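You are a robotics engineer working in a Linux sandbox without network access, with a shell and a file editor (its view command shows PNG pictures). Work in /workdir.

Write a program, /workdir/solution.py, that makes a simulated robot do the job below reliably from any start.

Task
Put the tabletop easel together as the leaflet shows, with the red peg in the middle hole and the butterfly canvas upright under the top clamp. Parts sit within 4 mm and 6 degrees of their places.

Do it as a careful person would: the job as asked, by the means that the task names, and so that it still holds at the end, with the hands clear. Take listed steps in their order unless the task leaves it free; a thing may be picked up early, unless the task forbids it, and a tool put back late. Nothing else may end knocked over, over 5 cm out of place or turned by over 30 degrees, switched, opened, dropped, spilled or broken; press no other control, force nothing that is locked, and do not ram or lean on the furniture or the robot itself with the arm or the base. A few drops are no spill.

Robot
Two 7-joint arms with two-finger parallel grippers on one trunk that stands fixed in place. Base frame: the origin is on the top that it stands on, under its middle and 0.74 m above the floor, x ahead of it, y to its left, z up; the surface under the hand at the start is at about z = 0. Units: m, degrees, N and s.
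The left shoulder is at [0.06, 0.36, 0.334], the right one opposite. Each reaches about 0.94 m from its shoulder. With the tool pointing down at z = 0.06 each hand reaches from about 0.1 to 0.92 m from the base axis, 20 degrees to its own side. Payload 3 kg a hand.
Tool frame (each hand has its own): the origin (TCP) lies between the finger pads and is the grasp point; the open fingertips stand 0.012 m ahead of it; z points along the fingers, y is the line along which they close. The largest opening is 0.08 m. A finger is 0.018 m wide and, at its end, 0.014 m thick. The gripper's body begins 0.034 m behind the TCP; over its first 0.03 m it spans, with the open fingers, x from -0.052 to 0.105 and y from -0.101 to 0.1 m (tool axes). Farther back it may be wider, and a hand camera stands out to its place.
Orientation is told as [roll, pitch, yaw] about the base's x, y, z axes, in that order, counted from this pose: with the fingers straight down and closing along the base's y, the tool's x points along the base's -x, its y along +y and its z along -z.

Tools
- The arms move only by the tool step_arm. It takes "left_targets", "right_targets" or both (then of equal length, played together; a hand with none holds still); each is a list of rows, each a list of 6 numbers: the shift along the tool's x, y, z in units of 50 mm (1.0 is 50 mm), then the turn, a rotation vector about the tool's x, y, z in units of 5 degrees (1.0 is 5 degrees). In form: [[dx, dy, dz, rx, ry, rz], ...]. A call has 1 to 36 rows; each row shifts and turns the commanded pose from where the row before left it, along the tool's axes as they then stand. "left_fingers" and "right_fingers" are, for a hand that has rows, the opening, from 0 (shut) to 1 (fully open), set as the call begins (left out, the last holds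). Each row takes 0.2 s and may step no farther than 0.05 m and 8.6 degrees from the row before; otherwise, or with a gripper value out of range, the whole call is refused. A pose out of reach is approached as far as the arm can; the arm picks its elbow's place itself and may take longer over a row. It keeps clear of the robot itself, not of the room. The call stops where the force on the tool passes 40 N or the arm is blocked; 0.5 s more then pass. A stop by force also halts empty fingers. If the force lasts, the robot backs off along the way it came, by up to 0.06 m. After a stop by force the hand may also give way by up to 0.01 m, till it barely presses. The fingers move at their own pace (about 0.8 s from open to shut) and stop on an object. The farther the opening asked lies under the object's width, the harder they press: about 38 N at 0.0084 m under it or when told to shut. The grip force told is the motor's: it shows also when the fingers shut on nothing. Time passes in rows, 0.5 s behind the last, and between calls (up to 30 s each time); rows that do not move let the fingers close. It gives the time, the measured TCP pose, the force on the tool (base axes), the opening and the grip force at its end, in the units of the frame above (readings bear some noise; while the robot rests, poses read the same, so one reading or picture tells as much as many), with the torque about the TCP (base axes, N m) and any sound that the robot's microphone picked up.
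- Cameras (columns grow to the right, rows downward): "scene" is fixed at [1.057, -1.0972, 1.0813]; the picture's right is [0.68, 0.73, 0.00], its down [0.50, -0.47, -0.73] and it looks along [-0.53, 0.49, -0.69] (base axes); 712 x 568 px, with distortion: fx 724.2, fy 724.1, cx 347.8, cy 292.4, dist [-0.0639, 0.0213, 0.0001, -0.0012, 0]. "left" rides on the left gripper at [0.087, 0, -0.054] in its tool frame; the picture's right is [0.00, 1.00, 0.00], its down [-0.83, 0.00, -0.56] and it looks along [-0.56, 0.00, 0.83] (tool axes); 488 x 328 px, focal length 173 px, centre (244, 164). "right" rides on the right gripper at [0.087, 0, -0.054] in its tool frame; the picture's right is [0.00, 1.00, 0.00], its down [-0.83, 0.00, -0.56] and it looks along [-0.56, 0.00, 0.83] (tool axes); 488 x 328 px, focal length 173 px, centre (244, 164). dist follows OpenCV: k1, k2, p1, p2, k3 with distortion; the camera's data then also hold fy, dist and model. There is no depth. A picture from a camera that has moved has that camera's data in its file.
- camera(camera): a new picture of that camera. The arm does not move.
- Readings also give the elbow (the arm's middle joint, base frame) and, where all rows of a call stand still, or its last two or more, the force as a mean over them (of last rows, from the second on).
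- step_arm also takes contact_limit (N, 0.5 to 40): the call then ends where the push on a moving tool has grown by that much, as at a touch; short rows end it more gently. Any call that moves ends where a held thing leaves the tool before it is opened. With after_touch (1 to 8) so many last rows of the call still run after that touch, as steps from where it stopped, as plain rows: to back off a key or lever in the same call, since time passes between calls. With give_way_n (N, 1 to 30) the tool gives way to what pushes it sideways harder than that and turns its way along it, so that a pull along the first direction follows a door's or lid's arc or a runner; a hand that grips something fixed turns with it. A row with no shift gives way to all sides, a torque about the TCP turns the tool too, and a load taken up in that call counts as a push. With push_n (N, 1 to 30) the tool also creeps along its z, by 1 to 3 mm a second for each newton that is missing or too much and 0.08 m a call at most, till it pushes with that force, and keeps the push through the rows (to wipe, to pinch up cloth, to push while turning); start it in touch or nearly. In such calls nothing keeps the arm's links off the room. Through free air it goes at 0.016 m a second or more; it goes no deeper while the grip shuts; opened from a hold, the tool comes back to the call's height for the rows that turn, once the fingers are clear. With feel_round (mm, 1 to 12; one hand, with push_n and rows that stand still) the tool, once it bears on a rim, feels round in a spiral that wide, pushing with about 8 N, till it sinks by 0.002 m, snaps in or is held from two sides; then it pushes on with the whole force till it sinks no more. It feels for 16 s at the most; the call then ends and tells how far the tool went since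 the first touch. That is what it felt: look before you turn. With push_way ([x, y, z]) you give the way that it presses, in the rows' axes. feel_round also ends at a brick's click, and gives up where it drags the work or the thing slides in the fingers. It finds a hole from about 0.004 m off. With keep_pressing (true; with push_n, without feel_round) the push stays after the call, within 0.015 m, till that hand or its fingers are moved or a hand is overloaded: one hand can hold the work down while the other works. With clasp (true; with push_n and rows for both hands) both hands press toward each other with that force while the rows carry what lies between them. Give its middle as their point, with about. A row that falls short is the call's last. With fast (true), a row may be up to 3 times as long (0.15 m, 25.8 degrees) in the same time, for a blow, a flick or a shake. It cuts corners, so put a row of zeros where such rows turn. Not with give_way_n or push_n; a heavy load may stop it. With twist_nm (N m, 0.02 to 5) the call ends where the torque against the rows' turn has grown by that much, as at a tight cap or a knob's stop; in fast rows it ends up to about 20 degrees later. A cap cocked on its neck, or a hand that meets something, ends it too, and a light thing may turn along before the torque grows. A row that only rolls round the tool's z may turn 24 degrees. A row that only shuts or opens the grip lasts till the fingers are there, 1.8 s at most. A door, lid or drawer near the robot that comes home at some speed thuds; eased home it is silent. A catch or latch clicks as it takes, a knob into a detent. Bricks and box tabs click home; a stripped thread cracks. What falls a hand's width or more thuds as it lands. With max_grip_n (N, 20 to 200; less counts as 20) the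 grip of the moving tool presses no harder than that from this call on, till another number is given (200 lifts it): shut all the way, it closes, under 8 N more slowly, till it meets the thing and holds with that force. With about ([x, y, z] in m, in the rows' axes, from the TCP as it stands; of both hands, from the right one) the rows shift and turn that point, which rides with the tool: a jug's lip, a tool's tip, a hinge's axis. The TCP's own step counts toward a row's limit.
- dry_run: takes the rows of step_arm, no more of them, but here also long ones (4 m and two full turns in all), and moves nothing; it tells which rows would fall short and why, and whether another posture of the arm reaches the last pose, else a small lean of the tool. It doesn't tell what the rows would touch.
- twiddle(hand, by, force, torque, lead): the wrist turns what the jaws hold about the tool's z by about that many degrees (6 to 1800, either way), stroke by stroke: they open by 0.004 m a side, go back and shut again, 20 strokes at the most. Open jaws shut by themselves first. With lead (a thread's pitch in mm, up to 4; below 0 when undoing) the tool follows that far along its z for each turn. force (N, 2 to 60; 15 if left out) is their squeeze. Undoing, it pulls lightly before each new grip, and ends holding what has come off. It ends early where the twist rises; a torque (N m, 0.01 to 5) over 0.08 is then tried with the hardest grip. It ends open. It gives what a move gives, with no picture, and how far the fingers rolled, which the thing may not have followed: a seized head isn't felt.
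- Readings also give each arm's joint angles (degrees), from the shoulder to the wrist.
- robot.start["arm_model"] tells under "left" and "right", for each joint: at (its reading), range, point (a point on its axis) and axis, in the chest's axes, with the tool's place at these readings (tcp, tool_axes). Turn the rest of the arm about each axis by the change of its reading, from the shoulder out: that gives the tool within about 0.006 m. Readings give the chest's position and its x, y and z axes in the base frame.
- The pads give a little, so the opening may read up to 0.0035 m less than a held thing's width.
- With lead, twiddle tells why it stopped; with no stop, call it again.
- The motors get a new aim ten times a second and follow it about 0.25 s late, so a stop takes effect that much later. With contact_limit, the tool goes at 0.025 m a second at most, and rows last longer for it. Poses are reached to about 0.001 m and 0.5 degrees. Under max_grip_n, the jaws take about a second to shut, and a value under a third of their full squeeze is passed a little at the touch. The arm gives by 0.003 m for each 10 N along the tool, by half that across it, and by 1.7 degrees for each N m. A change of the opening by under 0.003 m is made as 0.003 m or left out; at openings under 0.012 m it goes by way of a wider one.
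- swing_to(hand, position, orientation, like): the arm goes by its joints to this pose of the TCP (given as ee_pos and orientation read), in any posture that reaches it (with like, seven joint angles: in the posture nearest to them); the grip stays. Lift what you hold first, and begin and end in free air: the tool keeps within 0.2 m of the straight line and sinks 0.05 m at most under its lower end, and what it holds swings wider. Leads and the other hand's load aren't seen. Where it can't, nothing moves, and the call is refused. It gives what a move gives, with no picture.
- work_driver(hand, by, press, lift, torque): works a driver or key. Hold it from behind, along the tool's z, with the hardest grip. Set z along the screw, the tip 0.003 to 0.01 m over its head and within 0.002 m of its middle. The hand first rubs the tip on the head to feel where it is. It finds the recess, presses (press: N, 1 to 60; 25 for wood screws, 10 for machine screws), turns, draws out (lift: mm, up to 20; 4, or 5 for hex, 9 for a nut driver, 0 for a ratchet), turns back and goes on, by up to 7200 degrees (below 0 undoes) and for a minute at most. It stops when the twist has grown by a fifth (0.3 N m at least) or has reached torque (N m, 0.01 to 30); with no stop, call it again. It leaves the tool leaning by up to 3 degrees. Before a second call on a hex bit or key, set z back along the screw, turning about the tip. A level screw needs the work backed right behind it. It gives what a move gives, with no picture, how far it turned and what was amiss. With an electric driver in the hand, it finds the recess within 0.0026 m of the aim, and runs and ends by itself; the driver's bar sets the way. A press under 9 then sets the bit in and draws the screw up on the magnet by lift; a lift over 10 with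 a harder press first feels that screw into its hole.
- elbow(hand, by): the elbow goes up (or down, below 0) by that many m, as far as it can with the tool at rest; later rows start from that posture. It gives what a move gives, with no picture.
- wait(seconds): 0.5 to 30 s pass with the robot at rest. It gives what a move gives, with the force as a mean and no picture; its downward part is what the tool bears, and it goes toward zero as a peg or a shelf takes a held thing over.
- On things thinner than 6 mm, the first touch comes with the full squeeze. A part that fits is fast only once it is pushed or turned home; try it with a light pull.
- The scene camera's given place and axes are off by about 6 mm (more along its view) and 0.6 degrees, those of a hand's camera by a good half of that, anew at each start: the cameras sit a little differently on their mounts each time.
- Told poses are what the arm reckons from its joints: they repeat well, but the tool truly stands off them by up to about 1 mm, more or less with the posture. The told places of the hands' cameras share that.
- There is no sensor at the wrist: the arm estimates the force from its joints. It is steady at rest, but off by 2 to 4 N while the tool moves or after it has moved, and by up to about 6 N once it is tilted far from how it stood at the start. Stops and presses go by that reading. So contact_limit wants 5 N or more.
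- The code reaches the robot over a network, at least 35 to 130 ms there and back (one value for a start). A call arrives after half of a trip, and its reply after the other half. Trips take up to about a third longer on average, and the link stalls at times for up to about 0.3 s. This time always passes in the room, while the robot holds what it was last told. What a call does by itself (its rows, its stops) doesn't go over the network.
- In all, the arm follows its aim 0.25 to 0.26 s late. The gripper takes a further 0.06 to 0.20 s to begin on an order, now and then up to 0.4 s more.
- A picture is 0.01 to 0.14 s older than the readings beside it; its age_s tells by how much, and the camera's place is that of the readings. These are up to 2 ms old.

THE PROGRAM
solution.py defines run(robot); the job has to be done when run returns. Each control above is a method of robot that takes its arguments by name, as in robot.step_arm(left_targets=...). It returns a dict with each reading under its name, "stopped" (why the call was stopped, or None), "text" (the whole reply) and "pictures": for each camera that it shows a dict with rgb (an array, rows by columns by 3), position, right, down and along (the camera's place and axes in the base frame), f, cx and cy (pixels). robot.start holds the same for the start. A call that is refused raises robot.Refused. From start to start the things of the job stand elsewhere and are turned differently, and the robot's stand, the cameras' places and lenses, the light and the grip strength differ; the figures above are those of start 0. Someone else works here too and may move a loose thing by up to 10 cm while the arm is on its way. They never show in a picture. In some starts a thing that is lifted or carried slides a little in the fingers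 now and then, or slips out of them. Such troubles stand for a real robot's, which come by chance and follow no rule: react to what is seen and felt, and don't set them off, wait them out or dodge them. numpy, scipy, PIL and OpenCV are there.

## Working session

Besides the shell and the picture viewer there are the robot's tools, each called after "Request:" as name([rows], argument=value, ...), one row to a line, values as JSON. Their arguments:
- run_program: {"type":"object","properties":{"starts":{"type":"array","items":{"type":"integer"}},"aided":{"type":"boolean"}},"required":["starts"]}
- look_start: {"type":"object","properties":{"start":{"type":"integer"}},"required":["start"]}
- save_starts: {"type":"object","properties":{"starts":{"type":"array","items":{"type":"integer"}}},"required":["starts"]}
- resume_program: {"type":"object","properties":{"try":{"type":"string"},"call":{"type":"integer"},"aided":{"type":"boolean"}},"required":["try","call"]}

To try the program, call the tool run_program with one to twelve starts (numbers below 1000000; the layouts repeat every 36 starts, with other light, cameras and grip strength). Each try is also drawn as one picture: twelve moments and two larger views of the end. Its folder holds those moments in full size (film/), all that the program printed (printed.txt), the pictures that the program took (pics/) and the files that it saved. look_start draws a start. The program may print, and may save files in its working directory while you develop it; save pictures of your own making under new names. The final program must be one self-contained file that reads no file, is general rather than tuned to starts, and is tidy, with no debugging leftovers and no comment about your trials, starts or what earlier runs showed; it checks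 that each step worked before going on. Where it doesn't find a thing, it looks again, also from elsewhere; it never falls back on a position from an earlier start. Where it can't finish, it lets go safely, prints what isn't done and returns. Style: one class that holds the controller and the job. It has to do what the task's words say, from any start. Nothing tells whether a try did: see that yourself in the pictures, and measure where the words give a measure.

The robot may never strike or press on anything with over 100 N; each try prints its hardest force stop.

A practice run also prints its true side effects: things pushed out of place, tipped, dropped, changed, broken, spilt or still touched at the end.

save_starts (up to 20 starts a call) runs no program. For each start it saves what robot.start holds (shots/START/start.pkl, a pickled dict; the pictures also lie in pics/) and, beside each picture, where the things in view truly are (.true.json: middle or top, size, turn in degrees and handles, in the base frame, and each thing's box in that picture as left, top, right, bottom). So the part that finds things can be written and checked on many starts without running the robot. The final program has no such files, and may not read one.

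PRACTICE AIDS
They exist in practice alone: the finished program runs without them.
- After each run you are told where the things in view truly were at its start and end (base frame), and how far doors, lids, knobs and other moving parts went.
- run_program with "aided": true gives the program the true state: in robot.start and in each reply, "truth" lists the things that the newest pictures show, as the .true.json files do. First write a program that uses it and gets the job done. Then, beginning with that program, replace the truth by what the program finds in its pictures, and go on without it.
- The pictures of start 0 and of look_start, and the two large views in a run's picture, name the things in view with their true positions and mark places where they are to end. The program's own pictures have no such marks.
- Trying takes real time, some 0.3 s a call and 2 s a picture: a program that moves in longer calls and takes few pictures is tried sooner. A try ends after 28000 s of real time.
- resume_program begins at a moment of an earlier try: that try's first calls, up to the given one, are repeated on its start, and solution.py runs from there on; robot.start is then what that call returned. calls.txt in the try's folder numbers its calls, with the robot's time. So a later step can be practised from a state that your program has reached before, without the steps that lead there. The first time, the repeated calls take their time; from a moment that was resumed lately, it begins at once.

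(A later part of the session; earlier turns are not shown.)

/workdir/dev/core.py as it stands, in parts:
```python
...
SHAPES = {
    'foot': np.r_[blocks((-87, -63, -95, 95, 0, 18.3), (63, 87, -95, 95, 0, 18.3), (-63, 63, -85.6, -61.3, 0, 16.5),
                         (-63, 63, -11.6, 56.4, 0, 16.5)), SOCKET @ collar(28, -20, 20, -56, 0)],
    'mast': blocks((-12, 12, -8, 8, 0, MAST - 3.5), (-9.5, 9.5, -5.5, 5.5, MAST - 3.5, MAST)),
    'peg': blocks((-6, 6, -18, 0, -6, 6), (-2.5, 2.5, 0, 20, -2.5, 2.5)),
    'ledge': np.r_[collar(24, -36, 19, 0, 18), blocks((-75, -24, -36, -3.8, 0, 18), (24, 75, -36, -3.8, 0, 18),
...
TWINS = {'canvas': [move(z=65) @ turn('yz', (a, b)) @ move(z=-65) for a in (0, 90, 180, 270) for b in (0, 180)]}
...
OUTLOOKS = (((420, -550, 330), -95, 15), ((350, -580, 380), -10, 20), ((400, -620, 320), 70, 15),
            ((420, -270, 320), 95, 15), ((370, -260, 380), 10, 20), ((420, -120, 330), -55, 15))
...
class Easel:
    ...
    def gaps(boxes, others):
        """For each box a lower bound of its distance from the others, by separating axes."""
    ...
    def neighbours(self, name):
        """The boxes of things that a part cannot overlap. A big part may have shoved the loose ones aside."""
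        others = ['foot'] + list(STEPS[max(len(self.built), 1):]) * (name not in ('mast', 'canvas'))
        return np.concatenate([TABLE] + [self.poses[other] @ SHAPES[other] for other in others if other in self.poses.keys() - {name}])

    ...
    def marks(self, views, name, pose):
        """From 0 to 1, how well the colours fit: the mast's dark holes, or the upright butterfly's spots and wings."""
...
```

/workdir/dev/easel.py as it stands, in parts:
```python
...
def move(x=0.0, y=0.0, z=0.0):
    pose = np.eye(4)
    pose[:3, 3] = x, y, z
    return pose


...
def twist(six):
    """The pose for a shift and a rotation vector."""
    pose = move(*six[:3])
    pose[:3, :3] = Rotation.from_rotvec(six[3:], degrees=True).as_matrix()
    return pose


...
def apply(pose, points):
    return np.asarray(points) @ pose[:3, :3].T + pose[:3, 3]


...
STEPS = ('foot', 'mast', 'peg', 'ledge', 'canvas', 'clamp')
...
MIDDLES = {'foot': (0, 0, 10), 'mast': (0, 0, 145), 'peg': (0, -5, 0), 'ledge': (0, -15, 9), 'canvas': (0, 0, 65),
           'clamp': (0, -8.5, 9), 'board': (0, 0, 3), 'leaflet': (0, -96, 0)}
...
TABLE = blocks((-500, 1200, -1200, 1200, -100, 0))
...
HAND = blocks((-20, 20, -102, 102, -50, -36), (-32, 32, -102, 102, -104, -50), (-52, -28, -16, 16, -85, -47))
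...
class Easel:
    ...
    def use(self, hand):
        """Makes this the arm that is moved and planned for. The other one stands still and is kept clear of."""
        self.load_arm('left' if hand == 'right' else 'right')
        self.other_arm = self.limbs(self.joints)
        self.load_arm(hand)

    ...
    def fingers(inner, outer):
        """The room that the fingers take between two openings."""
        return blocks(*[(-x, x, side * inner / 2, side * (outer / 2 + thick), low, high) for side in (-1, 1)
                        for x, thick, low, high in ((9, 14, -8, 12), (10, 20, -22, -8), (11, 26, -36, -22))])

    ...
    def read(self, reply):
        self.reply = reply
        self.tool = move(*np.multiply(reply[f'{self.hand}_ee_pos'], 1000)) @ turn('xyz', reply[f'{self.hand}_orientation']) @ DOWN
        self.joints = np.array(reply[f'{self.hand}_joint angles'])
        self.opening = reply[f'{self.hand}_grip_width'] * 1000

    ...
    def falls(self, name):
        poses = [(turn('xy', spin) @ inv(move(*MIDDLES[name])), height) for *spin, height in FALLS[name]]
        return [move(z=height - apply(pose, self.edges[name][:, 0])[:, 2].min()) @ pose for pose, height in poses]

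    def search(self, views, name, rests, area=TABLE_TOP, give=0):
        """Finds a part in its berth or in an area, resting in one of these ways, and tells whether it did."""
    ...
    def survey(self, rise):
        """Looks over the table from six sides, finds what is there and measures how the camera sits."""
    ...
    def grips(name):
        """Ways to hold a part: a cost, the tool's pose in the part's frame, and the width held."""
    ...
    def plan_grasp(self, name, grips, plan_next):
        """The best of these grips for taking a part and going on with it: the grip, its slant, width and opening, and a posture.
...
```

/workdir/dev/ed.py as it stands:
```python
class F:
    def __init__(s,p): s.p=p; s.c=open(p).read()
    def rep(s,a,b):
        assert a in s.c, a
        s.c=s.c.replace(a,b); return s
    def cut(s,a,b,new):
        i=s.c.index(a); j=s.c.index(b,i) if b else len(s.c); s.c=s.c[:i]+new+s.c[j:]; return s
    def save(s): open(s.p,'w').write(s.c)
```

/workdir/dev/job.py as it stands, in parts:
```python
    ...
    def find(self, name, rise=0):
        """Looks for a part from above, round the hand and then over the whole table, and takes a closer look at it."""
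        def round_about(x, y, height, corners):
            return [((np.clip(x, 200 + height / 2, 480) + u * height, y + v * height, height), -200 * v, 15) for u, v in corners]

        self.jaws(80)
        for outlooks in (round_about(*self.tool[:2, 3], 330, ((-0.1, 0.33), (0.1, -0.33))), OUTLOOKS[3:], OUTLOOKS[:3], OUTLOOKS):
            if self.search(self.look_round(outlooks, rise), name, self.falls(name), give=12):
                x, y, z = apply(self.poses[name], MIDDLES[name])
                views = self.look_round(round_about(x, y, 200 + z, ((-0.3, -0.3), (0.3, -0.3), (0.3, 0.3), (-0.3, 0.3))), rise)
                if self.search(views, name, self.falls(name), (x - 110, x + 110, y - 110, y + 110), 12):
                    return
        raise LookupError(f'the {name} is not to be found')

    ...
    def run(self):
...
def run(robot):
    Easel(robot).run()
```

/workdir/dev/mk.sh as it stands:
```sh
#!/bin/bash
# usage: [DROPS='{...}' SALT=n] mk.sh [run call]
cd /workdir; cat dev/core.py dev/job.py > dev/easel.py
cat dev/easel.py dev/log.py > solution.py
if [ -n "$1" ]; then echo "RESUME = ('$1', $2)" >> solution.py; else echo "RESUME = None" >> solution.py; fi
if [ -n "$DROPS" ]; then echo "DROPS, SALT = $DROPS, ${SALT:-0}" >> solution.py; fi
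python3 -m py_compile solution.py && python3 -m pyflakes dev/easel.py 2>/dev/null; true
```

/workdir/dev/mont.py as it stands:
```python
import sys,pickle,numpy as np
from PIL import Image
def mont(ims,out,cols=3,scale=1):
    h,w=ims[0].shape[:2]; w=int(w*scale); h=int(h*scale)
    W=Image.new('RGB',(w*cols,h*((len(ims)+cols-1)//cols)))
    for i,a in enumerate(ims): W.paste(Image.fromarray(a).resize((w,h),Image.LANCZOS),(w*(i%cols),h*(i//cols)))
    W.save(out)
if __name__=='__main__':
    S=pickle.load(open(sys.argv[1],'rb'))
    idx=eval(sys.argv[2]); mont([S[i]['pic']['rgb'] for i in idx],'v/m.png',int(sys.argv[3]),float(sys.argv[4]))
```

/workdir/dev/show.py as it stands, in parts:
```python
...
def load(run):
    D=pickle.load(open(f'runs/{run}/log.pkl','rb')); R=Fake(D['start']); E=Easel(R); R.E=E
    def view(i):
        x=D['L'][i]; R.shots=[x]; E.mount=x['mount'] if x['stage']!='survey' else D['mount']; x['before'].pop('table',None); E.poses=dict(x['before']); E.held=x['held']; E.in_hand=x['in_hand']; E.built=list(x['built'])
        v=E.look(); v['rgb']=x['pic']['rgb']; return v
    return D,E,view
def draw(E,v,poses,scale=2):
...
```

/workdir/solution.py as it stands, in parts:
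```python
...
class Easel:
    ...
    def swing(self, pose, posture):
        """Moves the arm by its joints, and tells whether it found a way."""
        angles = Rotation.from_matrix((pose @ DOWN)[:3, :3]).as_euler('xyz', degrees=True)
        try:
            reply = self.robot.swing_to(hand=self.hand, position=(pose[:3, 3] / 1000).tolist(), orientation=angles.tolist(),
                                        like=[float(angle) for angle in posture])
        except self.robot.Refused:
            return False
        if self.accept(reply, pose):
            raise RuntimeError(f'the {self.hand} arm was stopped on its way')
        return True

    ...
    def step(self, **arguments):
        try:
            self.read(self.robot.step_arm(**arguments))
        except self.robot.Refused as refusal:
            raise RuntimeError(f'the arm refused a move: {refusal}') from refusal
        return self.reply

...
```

View /workdir/v/m.png

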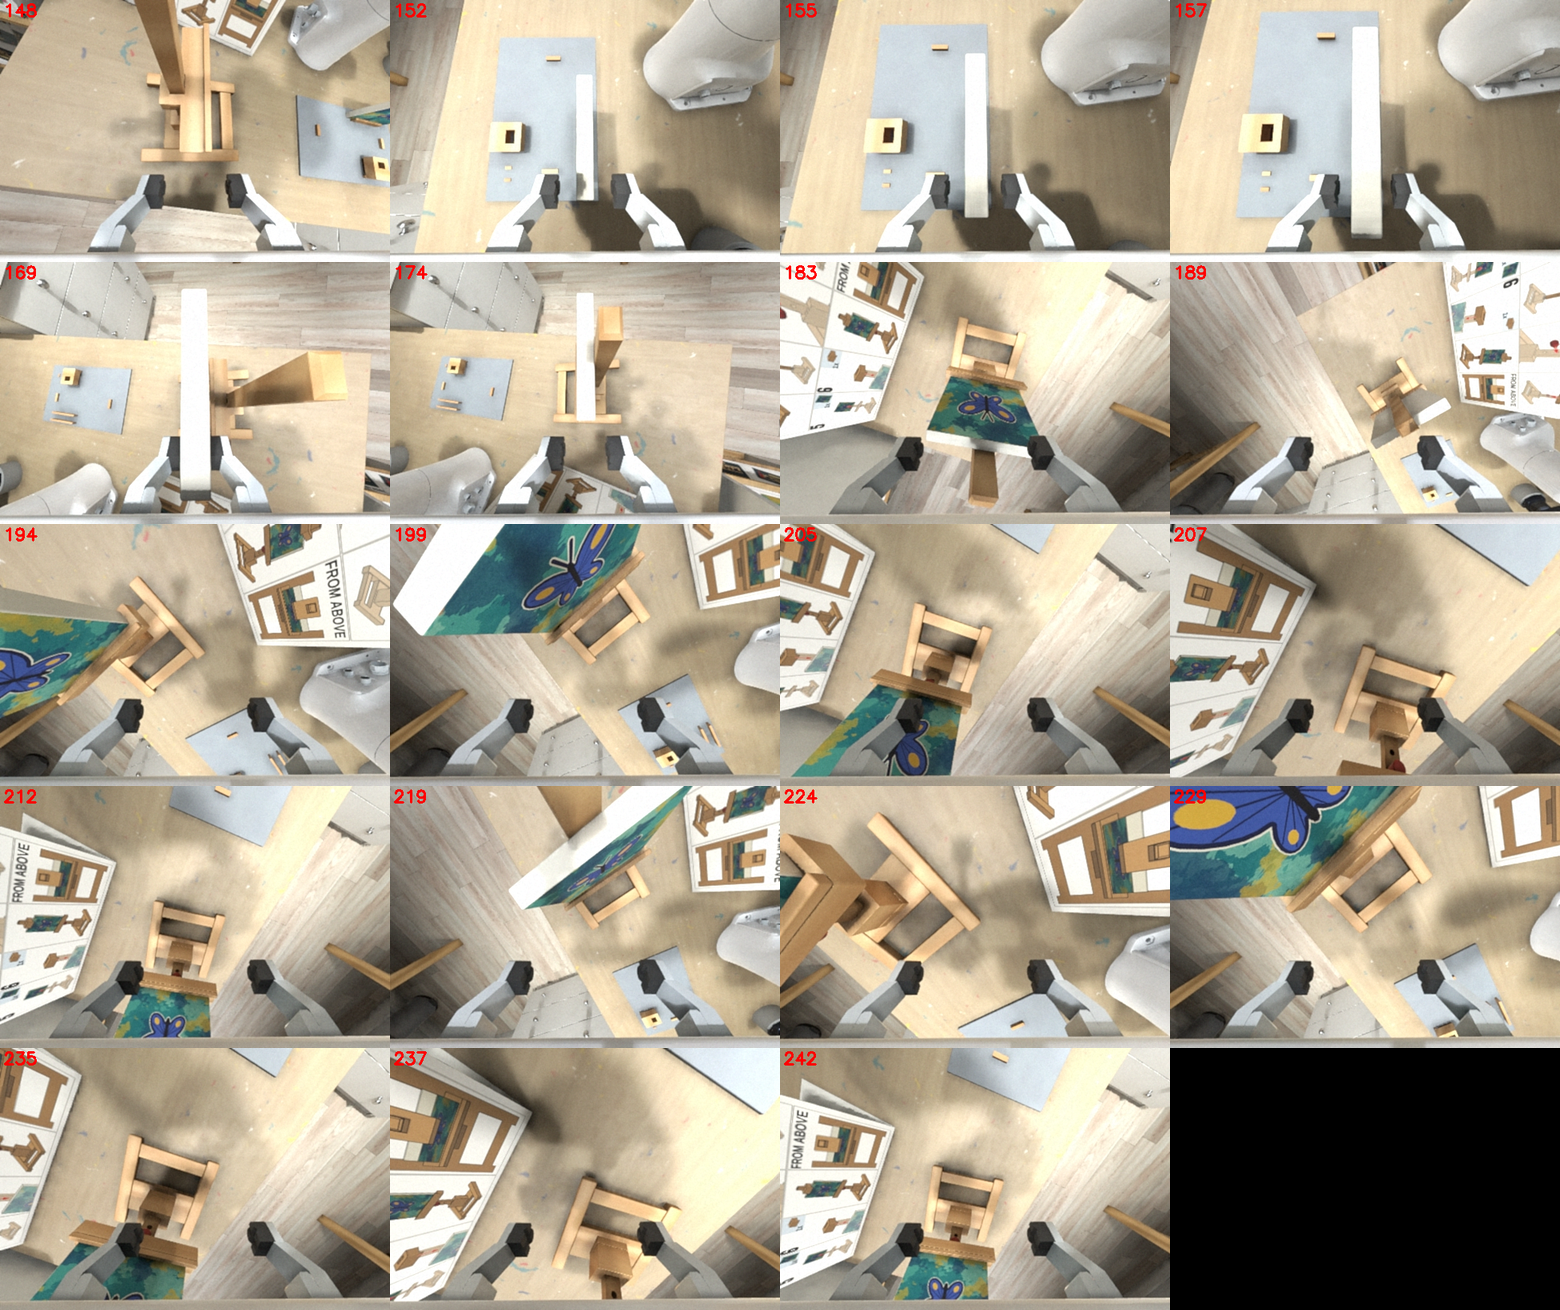

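```bash
cd /workdir; cat dev/off.py; cat > dev/replay.py <<'E'
from show import *
import json,glob
from PIL import Image
def pics(run,E):
    out={}
    for f in sorted(glob.glob(f'runs/{run}/pics/*_right.json')):
        j=json.load(open(f)); cam=move(*np.multiply(j['position'],1000)); cam[:3,:3]=Rotation.from_matrix(np.c_[j['right'],j['down'],j['along']]).as_matrix()
        tool=cam@inv(E.mount); rgb=np.array(Image.open(f[:-4]+'png').convert('RGB'))
        out[int(f.split('/')[-1].split('_')[0])]={'rgb':rgb,'image':cv2.GaussianBlur(rgb.astype(np.float32),(0,0),0.6),'tool':tool,'f':j['f'],'centre':np.array([j['cx'],j['cy']])-0.5,'hand':tool@move(1.5,0,1.5)@np.r_[HAND,E.fingers(78,84)]}
    return out
E
cat > dev/t75.py <<'E'
from replay import *
D,E,view=load('054_start200'); V=pics('053_start200',E)
E.probe=lambda t:print(t)
E.look_round=lambda *a:[V[k] for k in (5,8,12,14,18,20)]
print(E.survey(0))
for n,P in E.poses.items(): print(n,apply(P,MIDDLES[n]).round(),Rotation.from_matrix(P[:3,:3]).as_euler('xyz',degrees=True).round())
S=dict(E.poses)
E.poses=dict(D['snaps'][139]['poses']); E.built=list(STEPS[:5]); E.poses['clamp']=S['clamp']; E.poses['board']=S['board']; E.poses['leaflet']=S['leaflet']
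E.read(D['L'][-5]['read']); E.use('right')
print(E.plan_grasp('clamp',E.grips('clamp'),E.plan_placing))
E.poses.pop('clamp')
print(E.search([V[183],V[189]],'clamp',E.falls('clamp'),give=12)); P=E.poses['clamp']; print(apply(P,MIDDLES['clamp']).round(),P[2,:3].round(2))
x,y,z=apply(P,MIDDLES['clamp']); vs=[V[k] for k in (194,199,205,207)]
print(E.search(vs,'clamp',E.falls('clamp'),(x-110,x+110,y-110,y+110),12)); P=E.poses['clamp']; print(apply(P,MIDDLES['clamp']).round(),P[2,:3].round(2))
mont([draw(E,v,{k:p for k,p in E.poses.items() if k!='leaflet'},1.5) for v in [V[183],V[189]]+vs],'v/m.png',2,1)
E
OMP_NUM_THREADS=1 python3 dev/t75.py
```

```text
import sys,pickle,time,json; sys.path.insert(0,'/workdir/dev')
import easel
from easel import *
np.set_printoptions(suppress=True,linewidth=200,precision=1)
NAMES = {'foot': 'easel foot', 'mast': 'easel mast', 'peg': 'ledge peg', 'ledge': 'canvas ledge', 'canvas': 'butterfly canvas', 'clamp': 'top clamp', 'board': 'easel parts board', 'leaflet': 'easel leaflet'}
MID = {'foot': (0, 0, 35), 'mast': (0, 0, 145), 'peg': (0, 1, 0), 'ledge': (0, -8.5, 12.5), 'canvas': (0, 0, 65), 'clamp': (0, -8.5, 5.5), 'board': (0, 0, 10), 'leaflet': (0, 0, 133)}
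def err(name, pose, truth):
    t = [x for x in truth if x['name'] == NAMES[name]]
    if not t: return np.full(4, np.nan)
    yaw = np.degrees(np.arctan2(pose[1, 0], pose[0, 0]))
    return np.r_[apply(pose, np.array(MID[name])) - np.multiply(t[0]['centre'], 1000), (yaw - t[0]['yaw'] + 180) % 360 - 180]
class Fake:
    def __init__(s,start,shots=()): s.start=start; s.shots=list(shots)
    def camera(s,camera):
        x=s.shots.pop(0); s.E.read(x['read']); return dict(pictures={'right':x['pic']})
def surveyed(path):
    D=pickle.load(open(path,'rb')); R=Fake(D['start'],D['shots']); E=Easel(R); R.E=E
    E.travel=lambda *a,**k:None
    look=E.look
    E.survey(); del E.travel
    return E,sum([x['truth'] or [] for x in D['shots']],[])
if __name__=='__main__':
    out={}
    for s in range(36,48):
        t=time.time(); E,truth=surveyed(f'runs/007_start{s}/survey.pkl')
        print(s,round(time.time()-t,1),*[f'{n[:3]}{err(n,T,truth).round()}' for n,T in E.poses.items()])
        out[s]=E.poses
    pickle.dump(out,open('dev/poses.pkl','wb'))
found 0.71
found 0.80
found 0.80
found 0.70
found 0.69
survey 0.75
True
board [ 332. -250.    3.] [ 0.  0. 93.]
foot [ 368. -574.    9.] [  0.   0. 133.]
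leaflet [ 146. -783.    0.] [ 0.  0. 85.]
canvas [ 248. -194.   70.] [ 0.  0. 94.]
mast [ 317. -250.   20.] [  90.   -0. -177.]
ledge [ 407. -326.   16.] [-0. -0. 93.]
clamp [ 390. -194.   23.] [ 1. -2. 93.]
peg [ 385. -126.   15.] [ 0. -0. 90.]
(array([[  0. ,   1. ,   0. ,   0. ],
       [  0.8,   0. ,   0.5, -20.5],
       [  0.5,   0. ,  -0.8,  17. ],
       [  0. ,   0. ,   0. ,   1. ]]), array([[1., 0., 0., 0.],
       [0., 1., 0., 0.],
       [0., 0., 1., 0.],
       [0., 0., 0., 1.]]), 52, 74, array([ 16.2,  15.4,   5.2, 137.9,  11.7,  58.1,   9.2]))
found 0.65
True
[ 135. -626.   30.] [-0.9  0.1 -0.5]
found 0.66
True
[ 126. -642.   13.] [-0.  0.  1.]
```

View /workdir/v/m.png

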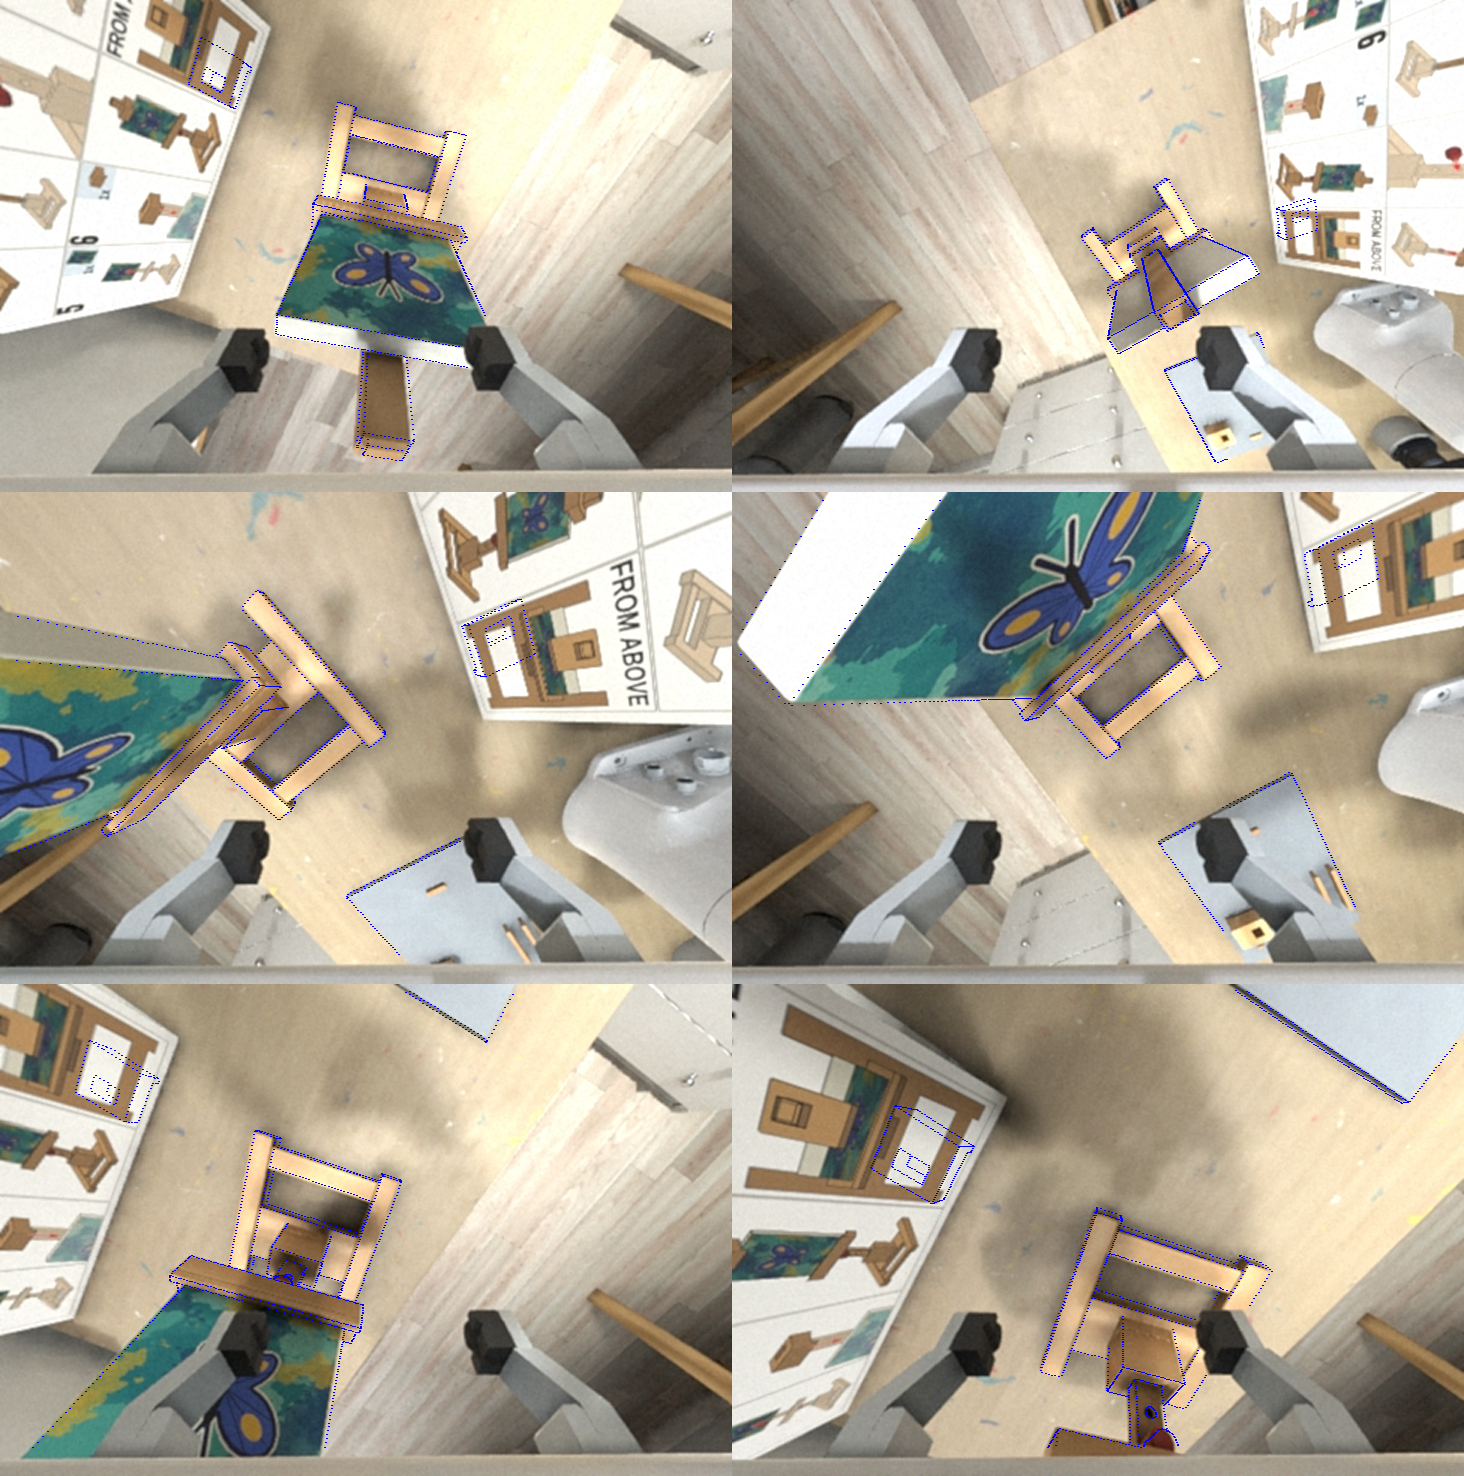

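```bash
cd /workdir; sed -n 118,151p runs/053_start200/calls.txt | tr '\n' ';' | sed 's/step_arm/st/g; s/swing_to/sw/g'; echo; echo;  sed -n 122,145p runs/054_start200/calls.txt | tr '\n' ';' | sed 's/step_arm/st/g; s/swing_to/sw/g'; echo; head -20 runs/053_start200/calls.txt | tr '\n' ';'; echo; head -20 runs/054_start200/calls.txt | tr '\n' ';'; diff runs/053_start200/solution.py runs/054_start200/solution.py | grep -v probe | head -60
```

```text
118 262.2 s st;119 262.2 s camera;120 263.4 s st;121 265.9 s sw;122 268.4 s sw;123 268.5 s camera;124 270.9 s st;125 271.0 s camera;126 273.0 s st;127 273.0 s camera;128 274.2 s st;129 276.2 s st;130 286.1 s st;131 291.8 s st;132 296.0 s st;133 297.1 s sw;134 301.3 s st;135 305.3 s st;136 306.2 s st;137 306.3 s camera;138 309.0 s st;139 312.0 s st;140 313.0 s st;141 314.9 s st;142 315.0 s camera;143 316.8 s st;144 317.6 s st;145 318.8 s st;146 321.5 s sw;147 322.8 s sw;148 324.4 s sw;149 326.1 s sw;150 326.2 s camera;151 328.9 s sw;

122 275.7 s st;123 275.8 s camera;124 277.8 s st;125 277.9 s camera;126 279.1 s st;127 281.0 s st;128 293.5 s st;129 300.0 s st;130 306.2 s st;131 307.4 s sw;132 312.0 s st;133 312.9 s st;134 313.0 s camera;135 315.8 s st;136 318.9 s st;137 319.9 s st;138 321.9 s st;139 321.9 s camera;140 324.5 s st;141 328.6 s sw;142 330.2 s sw;143 332.4 s sw;144 334.6 s sw;145 336.9 s sw;
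1 2.3 s swing_to;2 3.7 s swing_to;3 5.2 s swing_to;4 5.3 s camera;5 6.8 s swing_to;6 8.3 s swing_to;7 8.4 s camera;8 9.9 s swing_to;9 11.5 s swing_to;10 11.6 s camera;11 13.5 s swing_to;12 13.6 s camera;13 15.1 s swing_to;14 16.6 s swing_to;15 16.6 s camera;16 18.8 s swing_to;17 18.9 s camera;18 27.7 s step_arm;19 30.1 s swing_to;20 31.8 s swing_to;
1 2.3 s swing_to;2 3.7 s swing_to;3 5.2 s swing_to;4 5.3 s camera;5 6.8 s swing_to;6 8.3 s swing_to;7 8.4 s camera;8 9.9 s swing_to;9 11.4 s swing_to;10 11.5 s camera;11 13.5 s swing_to;12 13.6 s camera;13 15.8 s swing_to;14 15.9 s camera;15 18.1 s swing_to;16 18.1 s camera;17 27.3 s step_arm;18 29.1 s swing_to;19 31.0 s swing_to;20 31.1 s camera;413a414
686a688
718a721
1012a1016
1016a1021
1050a1056
1142a1149
1224a1232
1240a1249
1259a1269
1345a1356
1364a1376,1378
>         pass
> 
1391c1405
<             for name in STEPS:
---
>             for name in STEPS[len(self.built):]:
1402a1417,1537
> 
> 
> import pickle, time, traceback, sys, copy
> np.set_printoptions(suppress=True, linewidth=200, precision=1)
> DROPS, SALT = {}, 0
> STATE = ('poses', 'built', 'held', 'in_hand', 'held_width', 'mount', 'aim', 'pickup', 'misses', 'fumbles', 'easel_lost', 'target', 'butterfly_seen')
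> class Proxy:
>     def __init__(s, robot, start): s._r, s.start, s.n, s.last = robot, start, 0, start
>     def __getattr__(s, k):
>         f = getattr(s._r, k)
>         if k == 'Refused': return f
>         def g(**a):
>             s.n += 1; s.last = f(**a); return s.last
>         return g
> class Logged(Easel):
>     def __init__(s, robot):
>         s.L = []; s.notes = []; s.snaps = {}; s.reply = robot.start; s.stage = 'start'; s.t0 = time.process_time()
>         super().__init__(robot)
>     def note(s, *a):
>         s.notes.append(f'[{s.robot.n} {s.stage}] ' + ' '.join(map(str, a)))
>     def read(s, reply):
>         old = s.reply; super().read(reply)
>         if old is reply: return
>         if reply.get('stopped'): s.note('STOP', reply['stopped'][:110].replace('stopped in ', '').replace('(right hand)', ''), reply[s.hand + '_wrist_force'], 'w', round(s.opening, 1), reply['right_finger_force'], 'at', s.tool[:3, 3].round(), 't', reply['clock'])
>         t = reply.get('text', '')
>         for line in t.split('\n'):
>             if 'sound' in line.lower() or 'heard' in line.lower(): s.note('SOUND', line)
>     def look(s):
>         v = super().look(); got = s.robot.last
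>         v['id'] = len(s.L)
>         s.L.append(dict(pic=got['pictures']['right'], truth=got.get('truth'), stage=s.stage, tool=s.tool, opening=s.opening, mount=s.mount, before=dict(s.poses), held=s.held, in_hand=s.in_hand, built=list(s.built), call=s.robot.n,
>                         read={k: x for k, x in s.reply.items() if k not in ('pictures', 'arm_model', 'truth')}))
>         return v
>     def fit(s, views, groups, *a, **k):
>         poses, sup = super().fit(views, groups, *a, **k)
>         if s.stage != 'survey' and not s.stage.startswith('search') and not s.stage.startswith('measure_load') and not s.quiet:
>             s.L[views[-1]['id']].setdefault('after', {}).update(poses)
>             s.note('fit v', [v['id'] for v in views], f'{sup:.2f}', *['+'.join(g[0]) + f' {untwist(inv(g[1]) @ poses[n] @ inv(g[0][n]) @ g[1])}' for g in groups for n in list(g[0])[:1]])
>         return poses, sup
>     quiet = False
>     def refit(s, views, members, frame, *a, **k):
```

```bash
cd /workdir; cat > dev/t75.py <<'E'
from replay import *
D,E,view=load('054_start200'); V=pics('053_start200',E); m0=E.mount
fit=E.fit; log=[]
def f(views,groups,*a,**k):
    p,s=fit(views,groups,*a,**k)
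    if list(p)==['clamp']: log.append((round(s,2),apply(p['clamp'],MIDDLES['clamp']).round().tolist()))
    return p,s
E.fit=f; rng=np.random.default_rng(1)
for trial in range(4):
    E.mount=m0; log.clear()
    E.look_round=lambda *a:[{**V[k],'tool':V[k]['tool']@twist(rng.normal(0,1,6)*(.05,.05,.05,.03,.03,.03))} for k in (5,8,12,14,18,20)]
    E.survey(0); print(sorted(log,reverse=True)[:1],log[:6]); 
    for n in ('clamp','board','leaflet'):
        P=E.poses[n]; print('  ',n,apply(P,MIDDLES[n]).round(),Rotation.from_matrix(P[:3,:3]).as_euler('xyz',degrees=True).round())
E
OMP_NUM_THREADS=1 python3 dev/t75.py
```

```text
[(np.float64(0.7), [390.0, -194.0, 24.0])] [(np.float64(0.69), [390.0, -194.0, 24.0]), (np.float64(0.6), [390.0, -194.0, 25.0]), (np.float64(0.42), [391.0, -194.0, 24.0]), (np.float64(0.45), [391.0, -194.0, 23.0]), (np.float64(0.6), [128.0, -606.0, 17.0]), (np.float64(0.53), [127.0, -641.0, 18.0])]
   clamp [ 390. -194.   23.] [ 1. -2. 93.]
   board [ 332. -250.    2.] [ 0.  0. 93.]
   leaflet [ 146. -786.    0.] [ 0.  0. 85.]
[(np.float64(0.71), [390.0, -193.0, 24.0])] [(np.float64(0.7), [390.0, -194.0, 24.0]), (np.float64(0.61), [390.0, -194.0, 24.0]), (np.float64(0.42), [391.0, -194.0, 24.0]), (np.float64(0.45), [391.0, -194.0, 24.0]), (np.float64(0.6), [128.0, -606.0, 18.0]), (np.float64(0.58), [126.0, -642.0, 18.0])]
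   clamp [ 390. -194.   23.] [ 1. -2. 93.]
   board [ 332. -250.    3.] [ 0.  0. 93.]
   leaflet [ 146. -781.    0.] [ 0.  0. 85.]
[(np.float64(0.71), [390.0, -194.0, 24.0])] [(np.float64(0.7), [390.0, -194.0, 24.0]), (np.float64(0.61), [390.0, -194.0, 24.0]), (np.float64(0.42), [391.0, -194.0, 24.0]), (np.float64(0.44), [390.0, -194.0, 24.0]), (np.float64(0.59), [129.0, -607.0, 18.0]), (np.float64(0.61), [126.0, -642.0, 18.0])]
   clamp [ 390. -194.   23.] [ 1. -2. 93.]
   board [ 333. -250.    2.] [ 0.  0. 93.]
   leaflet [ 146. -786.    0.] [ 0.  0. 85.]
[(np.float64(0.7), [390.0, -193.0, 24.0])] [(np.float64(0.68), [390.0, -194.0, 24.0]), (np.float64(0.59), [390.0, -194.0, 24.0]), (np.float64(0.42), [392.0, -194.0, 23.0]), (np.float64(0.45), [391.0, -194.0, 23.0]), (np.float64(0.63), [128.0, -606.0, 18.0]), (np.float64(0.58), [126.0, -641.0, 18.0])]
   clamp [ 390. -194.   23.] [ 1. -2. 93.]
   board [ 332. -250.    2.] [ 0.  0. 93.]
   leaflet [ 146. -783.    0.] [ 0.  0. 85.]
```

```bash
cd /workdir; cat > /tmp/e.py <<'E'
import sys; sys.path.insert(0,'dev')
from ed import F
F('dev/core.py').rep("others = ['foot'] + list(","others = ['foot', 'leaflet'] + list(").save()
F('dev/job.py').rep('''        for outlooks in (round_about(*self.tool[:2, 3], 330, ((-0.1, 0.33), (0.1, -0.33))), OUTLOOKS[3:], OUTLOOKS[:3], OUTLOOKS):
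''','''        searches = round_about(*self.tool[:2, 3], 330, ((-0.1, 0.33), (0.1, -0.33))), OUTLOOKS[3:], OUTLOOKS[:3], OUTLOOKS
        # Something near the hand may only look like the part, so after repeated failures the whole table comes first.
        for outlooks in searches[::-1] if self.fumbles % 3 == 2 else searches:
''').save()
E
python3 /tmp/e.py; dev/mk.sh; cat > dev/t76.py <<'E'
from replay import *
from multiprocessing import Pool
def job(run):
    D,E,view=load(run); m0=E.mount
    ids=[i for i,l in enumerate(D['L']) if l['stage']=='survey'][:6]
    V=[view(i) for i in ids]; truth=sum([D['L'][i]['truth'] or [] for i in ids],[]); E.mount=m0; E.held=None; E.built=[]
    fit=E.fit; log={}
    def f(views,groups,*a,**k):
        p,s=fit(views,groups,*a,**k)
        if len(p)==1:
            n=list(p)[0]; free=E.gaps(p[n]@SHAPES[n],E.neighbours(n)).min()>-5
            r=max(free*s*(0.6+0.4*E.marks(views,n,t)) for t in p[n]@TWINS.get(n,[move()]))
            log.setdefault(n,[]).append((r,apply(p[n],MIDDLES[n])))
        return p,s
    E.fit=f; E.look_round=lambda *a:V; E.survey(0); out=run[4:]
    for n,l in log.items():
        if n not in E.poses: out+=f' {n}:MISSING'; continue
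        c=apply(E.poses[n],MIDDLES[n]); best=max(x[0] for x in l); far=max([x for x in l if norm(x[1]-c)>25],key=lambda x:x[0],default=(0,c))
        e=err(n,E.poses[n],truth)
        out+=f' {n[:3]} {best:.2f}/{far[0]:.2f}'+(f'@{far[1][:2].round()}' if far[0]>best-0.2 else '')+(' ERR' if norm(e[:3])>6 else '')
    return out
if __name__=='__main__':
    runs=[r[5:] for p in sys.argv[1:] for r in sorted(glob.glob('runs/'+p))]
    seen={}
    for r in runs:
        try:
            if pickle.load(open(f'runs/{r}/log.pkl','rb'))['L'][0]['stage']=='survey': seen[r.split('start')[1]]=r
        except Exception: pass
    for o in Pool(2).map(job,list(seen.values())): print(o)
E
OMP_NUM_THREADS=1 python3 dev/t75.py | grep -v '^  '; OMP_NUM_THREADS=1 timeout 560 python3 dev/t76.py '03*' '04*' '05*'
```

```text
[(np.float64(0.7), [390.0, -194.0, 24.0])] [(np.float64(0.69), [390.0, -194.0, 24.0]), (np.float64(0.6), [390.0, -194.0, 25.0]), (np.float64(0.42), [391.0, -194.0, 24.0]), (np.float64(0.45), [391.0, -194.0, 23.0]), (np.float64(0.37), [373.0, -195.0, 24.0]), (np.float64(0.22), [372.0, -138.0, 23.0])]
[(np.float64(0.71), [390.0, -193.0, 24.0])] [(np.float64(0.7), [390.0, -194.0, 24.0]), (np.float64(0.61), [390.0, -194.0, 24.0]), (np.float64(0.42), [391.0, -194.0, 24.0]), (np.float64(0.45), [391.0, -194.0, 24.0]), (np.float64(0.38), [373.0, -194.0, 24.0]), (np.float64(0.26), [377.0, -138.0, 22.0])]
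[(np.float64(0.71), [390.0, -194.0, 24.0])] [(np.float64(0.7), [390.0, -194.0, 24.0]), (np.float64(0.61), [390.0, -194.0, 24.0]), (np.float64(0.42), [391.0, -194.0, 24.0]), (np.float64(0.44), [390.0, -194.0, 24.0]), (np.float64(0.39), [374.0, -194.0, 24.0]), (np.float64(0.26), [377.0, -138.0, 22.0])]
[(np.float64(0.7), [390.0, -193.0, 24.0])] [(np.float64(0.68), [390.0, -194.0, 24.0]), (np.float64(0.59), [390.0, -194.0, 24.0]), (np.float64(0.42), [392.0, -194.0, 23.0]), (np.float64(0.45), [391.0, -194.0, 23.0]), (np.float64(0.37), [373.0, -195.0, 24.0]), (np.float64(0.25), [377.0, -138.0, 22.0])]
start60 can 0.76/0.31 mas 0.80/0.51 led 0.81/0.28 cla 0.74/0.00 peg 0.67/0.00
start72 can 0.76/0.17 mas 0.82/0.53 led 0.79/0.37 cla 0.79/0.25 peg 0.66/0.00
start73 can 0.76/0.16 mas 0.89/0.61 led 0.79/0.33 cla 0.80/0.24 peg 0.79/0.01
start74 can 0.69/0.22 mas 0.79/0.55 led 0.81/0.21 cla 0.70/0.00 peg 0.71/0.01
start75 can 0.80/0.26 mas 0.90/0.60 led 0.80/0.24 cla 0.75/0.25 peg 0.83/0.02
start76 can 0.72/0.17 mas 0.78/0.52 led 0.78/0.32 cla 0.73/0.19 peg 0.74/0.02
start77 can 0.74/0.27 mas 0.88/0.55 led 0.79/0.36 cla 0.77/0.00 peg 0.83/0.00
start78 can 0.71/0.24 mas 0.74/0.50 led 0.73/0.36 cla 0.72/0.00 peg 0.70/0.00
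start79 can 0.76/0.16 mas 0.86/0.59 led 0.79/0.29 cla 0.77/0.20 peg 0.69/0.03
start80 can 0.77/0.31 mas 0.82/0.49 led 0.77/0.33 cla 0.73/0.31 peg 0.75/0.01
start81 can 0.76/0.28 mas 0.81/0.54 led 0.80/0.23 cla 0.74/0.26 peg 0.74/0.01
start82 can 0.78/0.25 mas 0.81/0.55 led 0.80/0.31 cla 0.71/0.00 peg 0.73/0.01
start83 can 0.78/0.10 mas 0.87/0.10 led 0.81/0.26 cla 0.75/0.27 peg 0.77/0.02
start84 can 0.73/0.19 mas 0.83/0.58 led 0.82/0.35 cla 0.84/0.23 peg 0.75/0.02
start85 can 0.73/0.19 mas 0.78/0.54 led 0.73/0.34 cla 0.76/0.23 peg 0.69/0.02
start86 can 0.83/0.23 mas 0.86/0.60 led 0.87/0.30 cla 0.84/0.00 peg 0.73/0.01
start87 can 0.82/0.14 mas 0.83/0.55 led 0.83/0.29 cla 0.82/0.29 peg 0.75/0.01
start88 can 0.79/0.25 mas 0.82/0.53 led 0.81/0.27 cla 0.79/0.30 peg 0.71/0.02
start89 can 0.66/0.17 mas 0.77/0.52 led 0.77/0.34 cla 0.75/0.31 peg 0.68/0.00
start90 can 0.82/0.17 mas 0.84/0.58 led 0.80/0.23 cla 0.77/0.00 peg 0.69/0.02
start91 can 0.70/0.26 mas 0.76/0.49 led 0.73/0.30 cla 0.74/0.28 peg 0.66/0.02
start100 can 0.71/0.15 mas 0.82/0.54 led 0.75/0.24 cla 0.76/0.00 peg 0.81/0.02
start101 can 0.70/0.14 mas 0.85/0.55 led 0.80/0.24 cla 0.79/0.00 peg 0.75/0.03
start102 can 0.75/0.18 mas 0.79/0.53 led 0.78/0.25 cla 0.70/0.22 peg 0.67/0.02
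start103 can 0.80/0.18 mas 0.85/0.12 led 0.76/0.15 cla 0.69/0.21 peg 0.75/0.02
start104 can 0.70/0.22 mas 0.74/0.50 led 0.75/0.27 cla 0.72/0.00 peg 0.69/0.00
start105 can 0.74/0.36 mas 0.78/0.53 led 0.77/0.32 cla 0.75/0.33 peg 0.68/0.01
start106 can 0.79/0.21 mas 0.83/0.57 led 0.82/0.24 cla 0.75/0.00 peg 0.65/0.00
start107 can 0.69/0.08 mas 0.74/0.50 led 0.74/0.24 cla 0.78/0.19 peg 0.65/0.00
start108 can 0.76/0.31 mas 0.84/0.55 led 0.79/0.34 cla 0.80/0.00 peg 0.72/0.01
start109 can 0.73/0.12 mas 0.84/0.53 led 0.74/0.29 cla 0.77/0.21 peg 0.76/0.00
start110 can 0.83/0.21 mas 0.87/0.56 led 0.88/0.28 cla 0.81/0.00 peg 0.78/0.02
start111 can 0.79/0.10 mas 0.89/0.60 led 0.82/0.27 cla 0.76/0.00 peg 0.80/0.02
start112 can 0.76/0.23 mas 0.81/0.53 led 0.73/0.27 cla 0.73/0.00 peg 0.73/0.00
start113 can 0.79/0.25 mas 0.88/0.54 led 0.80/0.35 cla 0.77/0.00 peg 0.78/0.00
start114 can 0.72/0.24 mas 0.79/0.51 led 0.74/0.38 cla 0.76/0.00 peg 0.72/0.00
start200 can 0.74/0.24 mas 0.80/0.58 led 0.78/0.28 cla 0.70/0.26 peg 0.69/0.01
```

```bash
cd /workdir; cat > dev/t77.py <<'E'
from replay import *
from multiprocessing import Pool
def job(seed):
    D,E,view=load('054_start200'); V=pics('053_start200',E)
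    def nb(name):
        others = ['foot'] + list(STEPS[max(len(E.built), 1):]) * (name not in ('mast', 'canvas'))
        return np.concatenate([TABLE] + [E.poses[other] @ SHAPES[other] for other in others if other in E.poses.keys() - {name}])
    E.neighbours=nb
    fit=E.fit; log=[]
    def f(views,groups,*a,**k):
        p,s=fit(views,groups,*a,**k)
        if list(p)==['clamp']: log.append((round(float(s),2),apply(p['clamp'],MIDDLES['clamp'])[0]))
        return p,s
    E.fit=f; rng=np.random.default_rng(seed)
    E.look_round=lambda *a:[{**V[k],'hand':V[k]['tool']@move(1.5,0,1.5)@np.r_[HAND,E.fingers(78.1,84.1)],'tool':V[k]['tool']@twist(rng.normal(0,1,6)*(.03,.03,.03,.03,.03,.03))} for k in (5,8,12,14,18,20)]
    E.survey(0); return max(s for s,x in log if x>300),max([s for s,x in log if x<300],default=0),round(apply(E.poses['clamp'],MIDDLES['clamp'])[0])
print(Pool(2).map(job,range(24)))
E
OMP_NUM_THREADS=1 python3 dev/t77.py
```

```text
[(0.7, 0.65, 390), (0.7, 0.64, 390), (0.69, 0.65, 390), (0.71, 0.62, 390), (0.7, 0.7, 128), (0.71, 0.65, 391), (0.7, 0.7, 390), (0.71, 0.7, 390), (0.7, 0.63, 390), (0.7, 0.68, 390), (0.71, 0.7, 390), (0.69, 0.69, 128), (0.71, 0.67, 390), (0.71, 0.67, 391), (0.7, 0.67, 391), (0.7, 0.67, 390), (0.69, 0.68, 390), (0.7, 0.64, 390), (0.72, 0.65, 390), (0.71, 0.66, 391), (0.72, 0.68, 390), (0.7, 0.65, 390), (0.7, 0.66, 390), (0.71, 0.62, 390)]
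```

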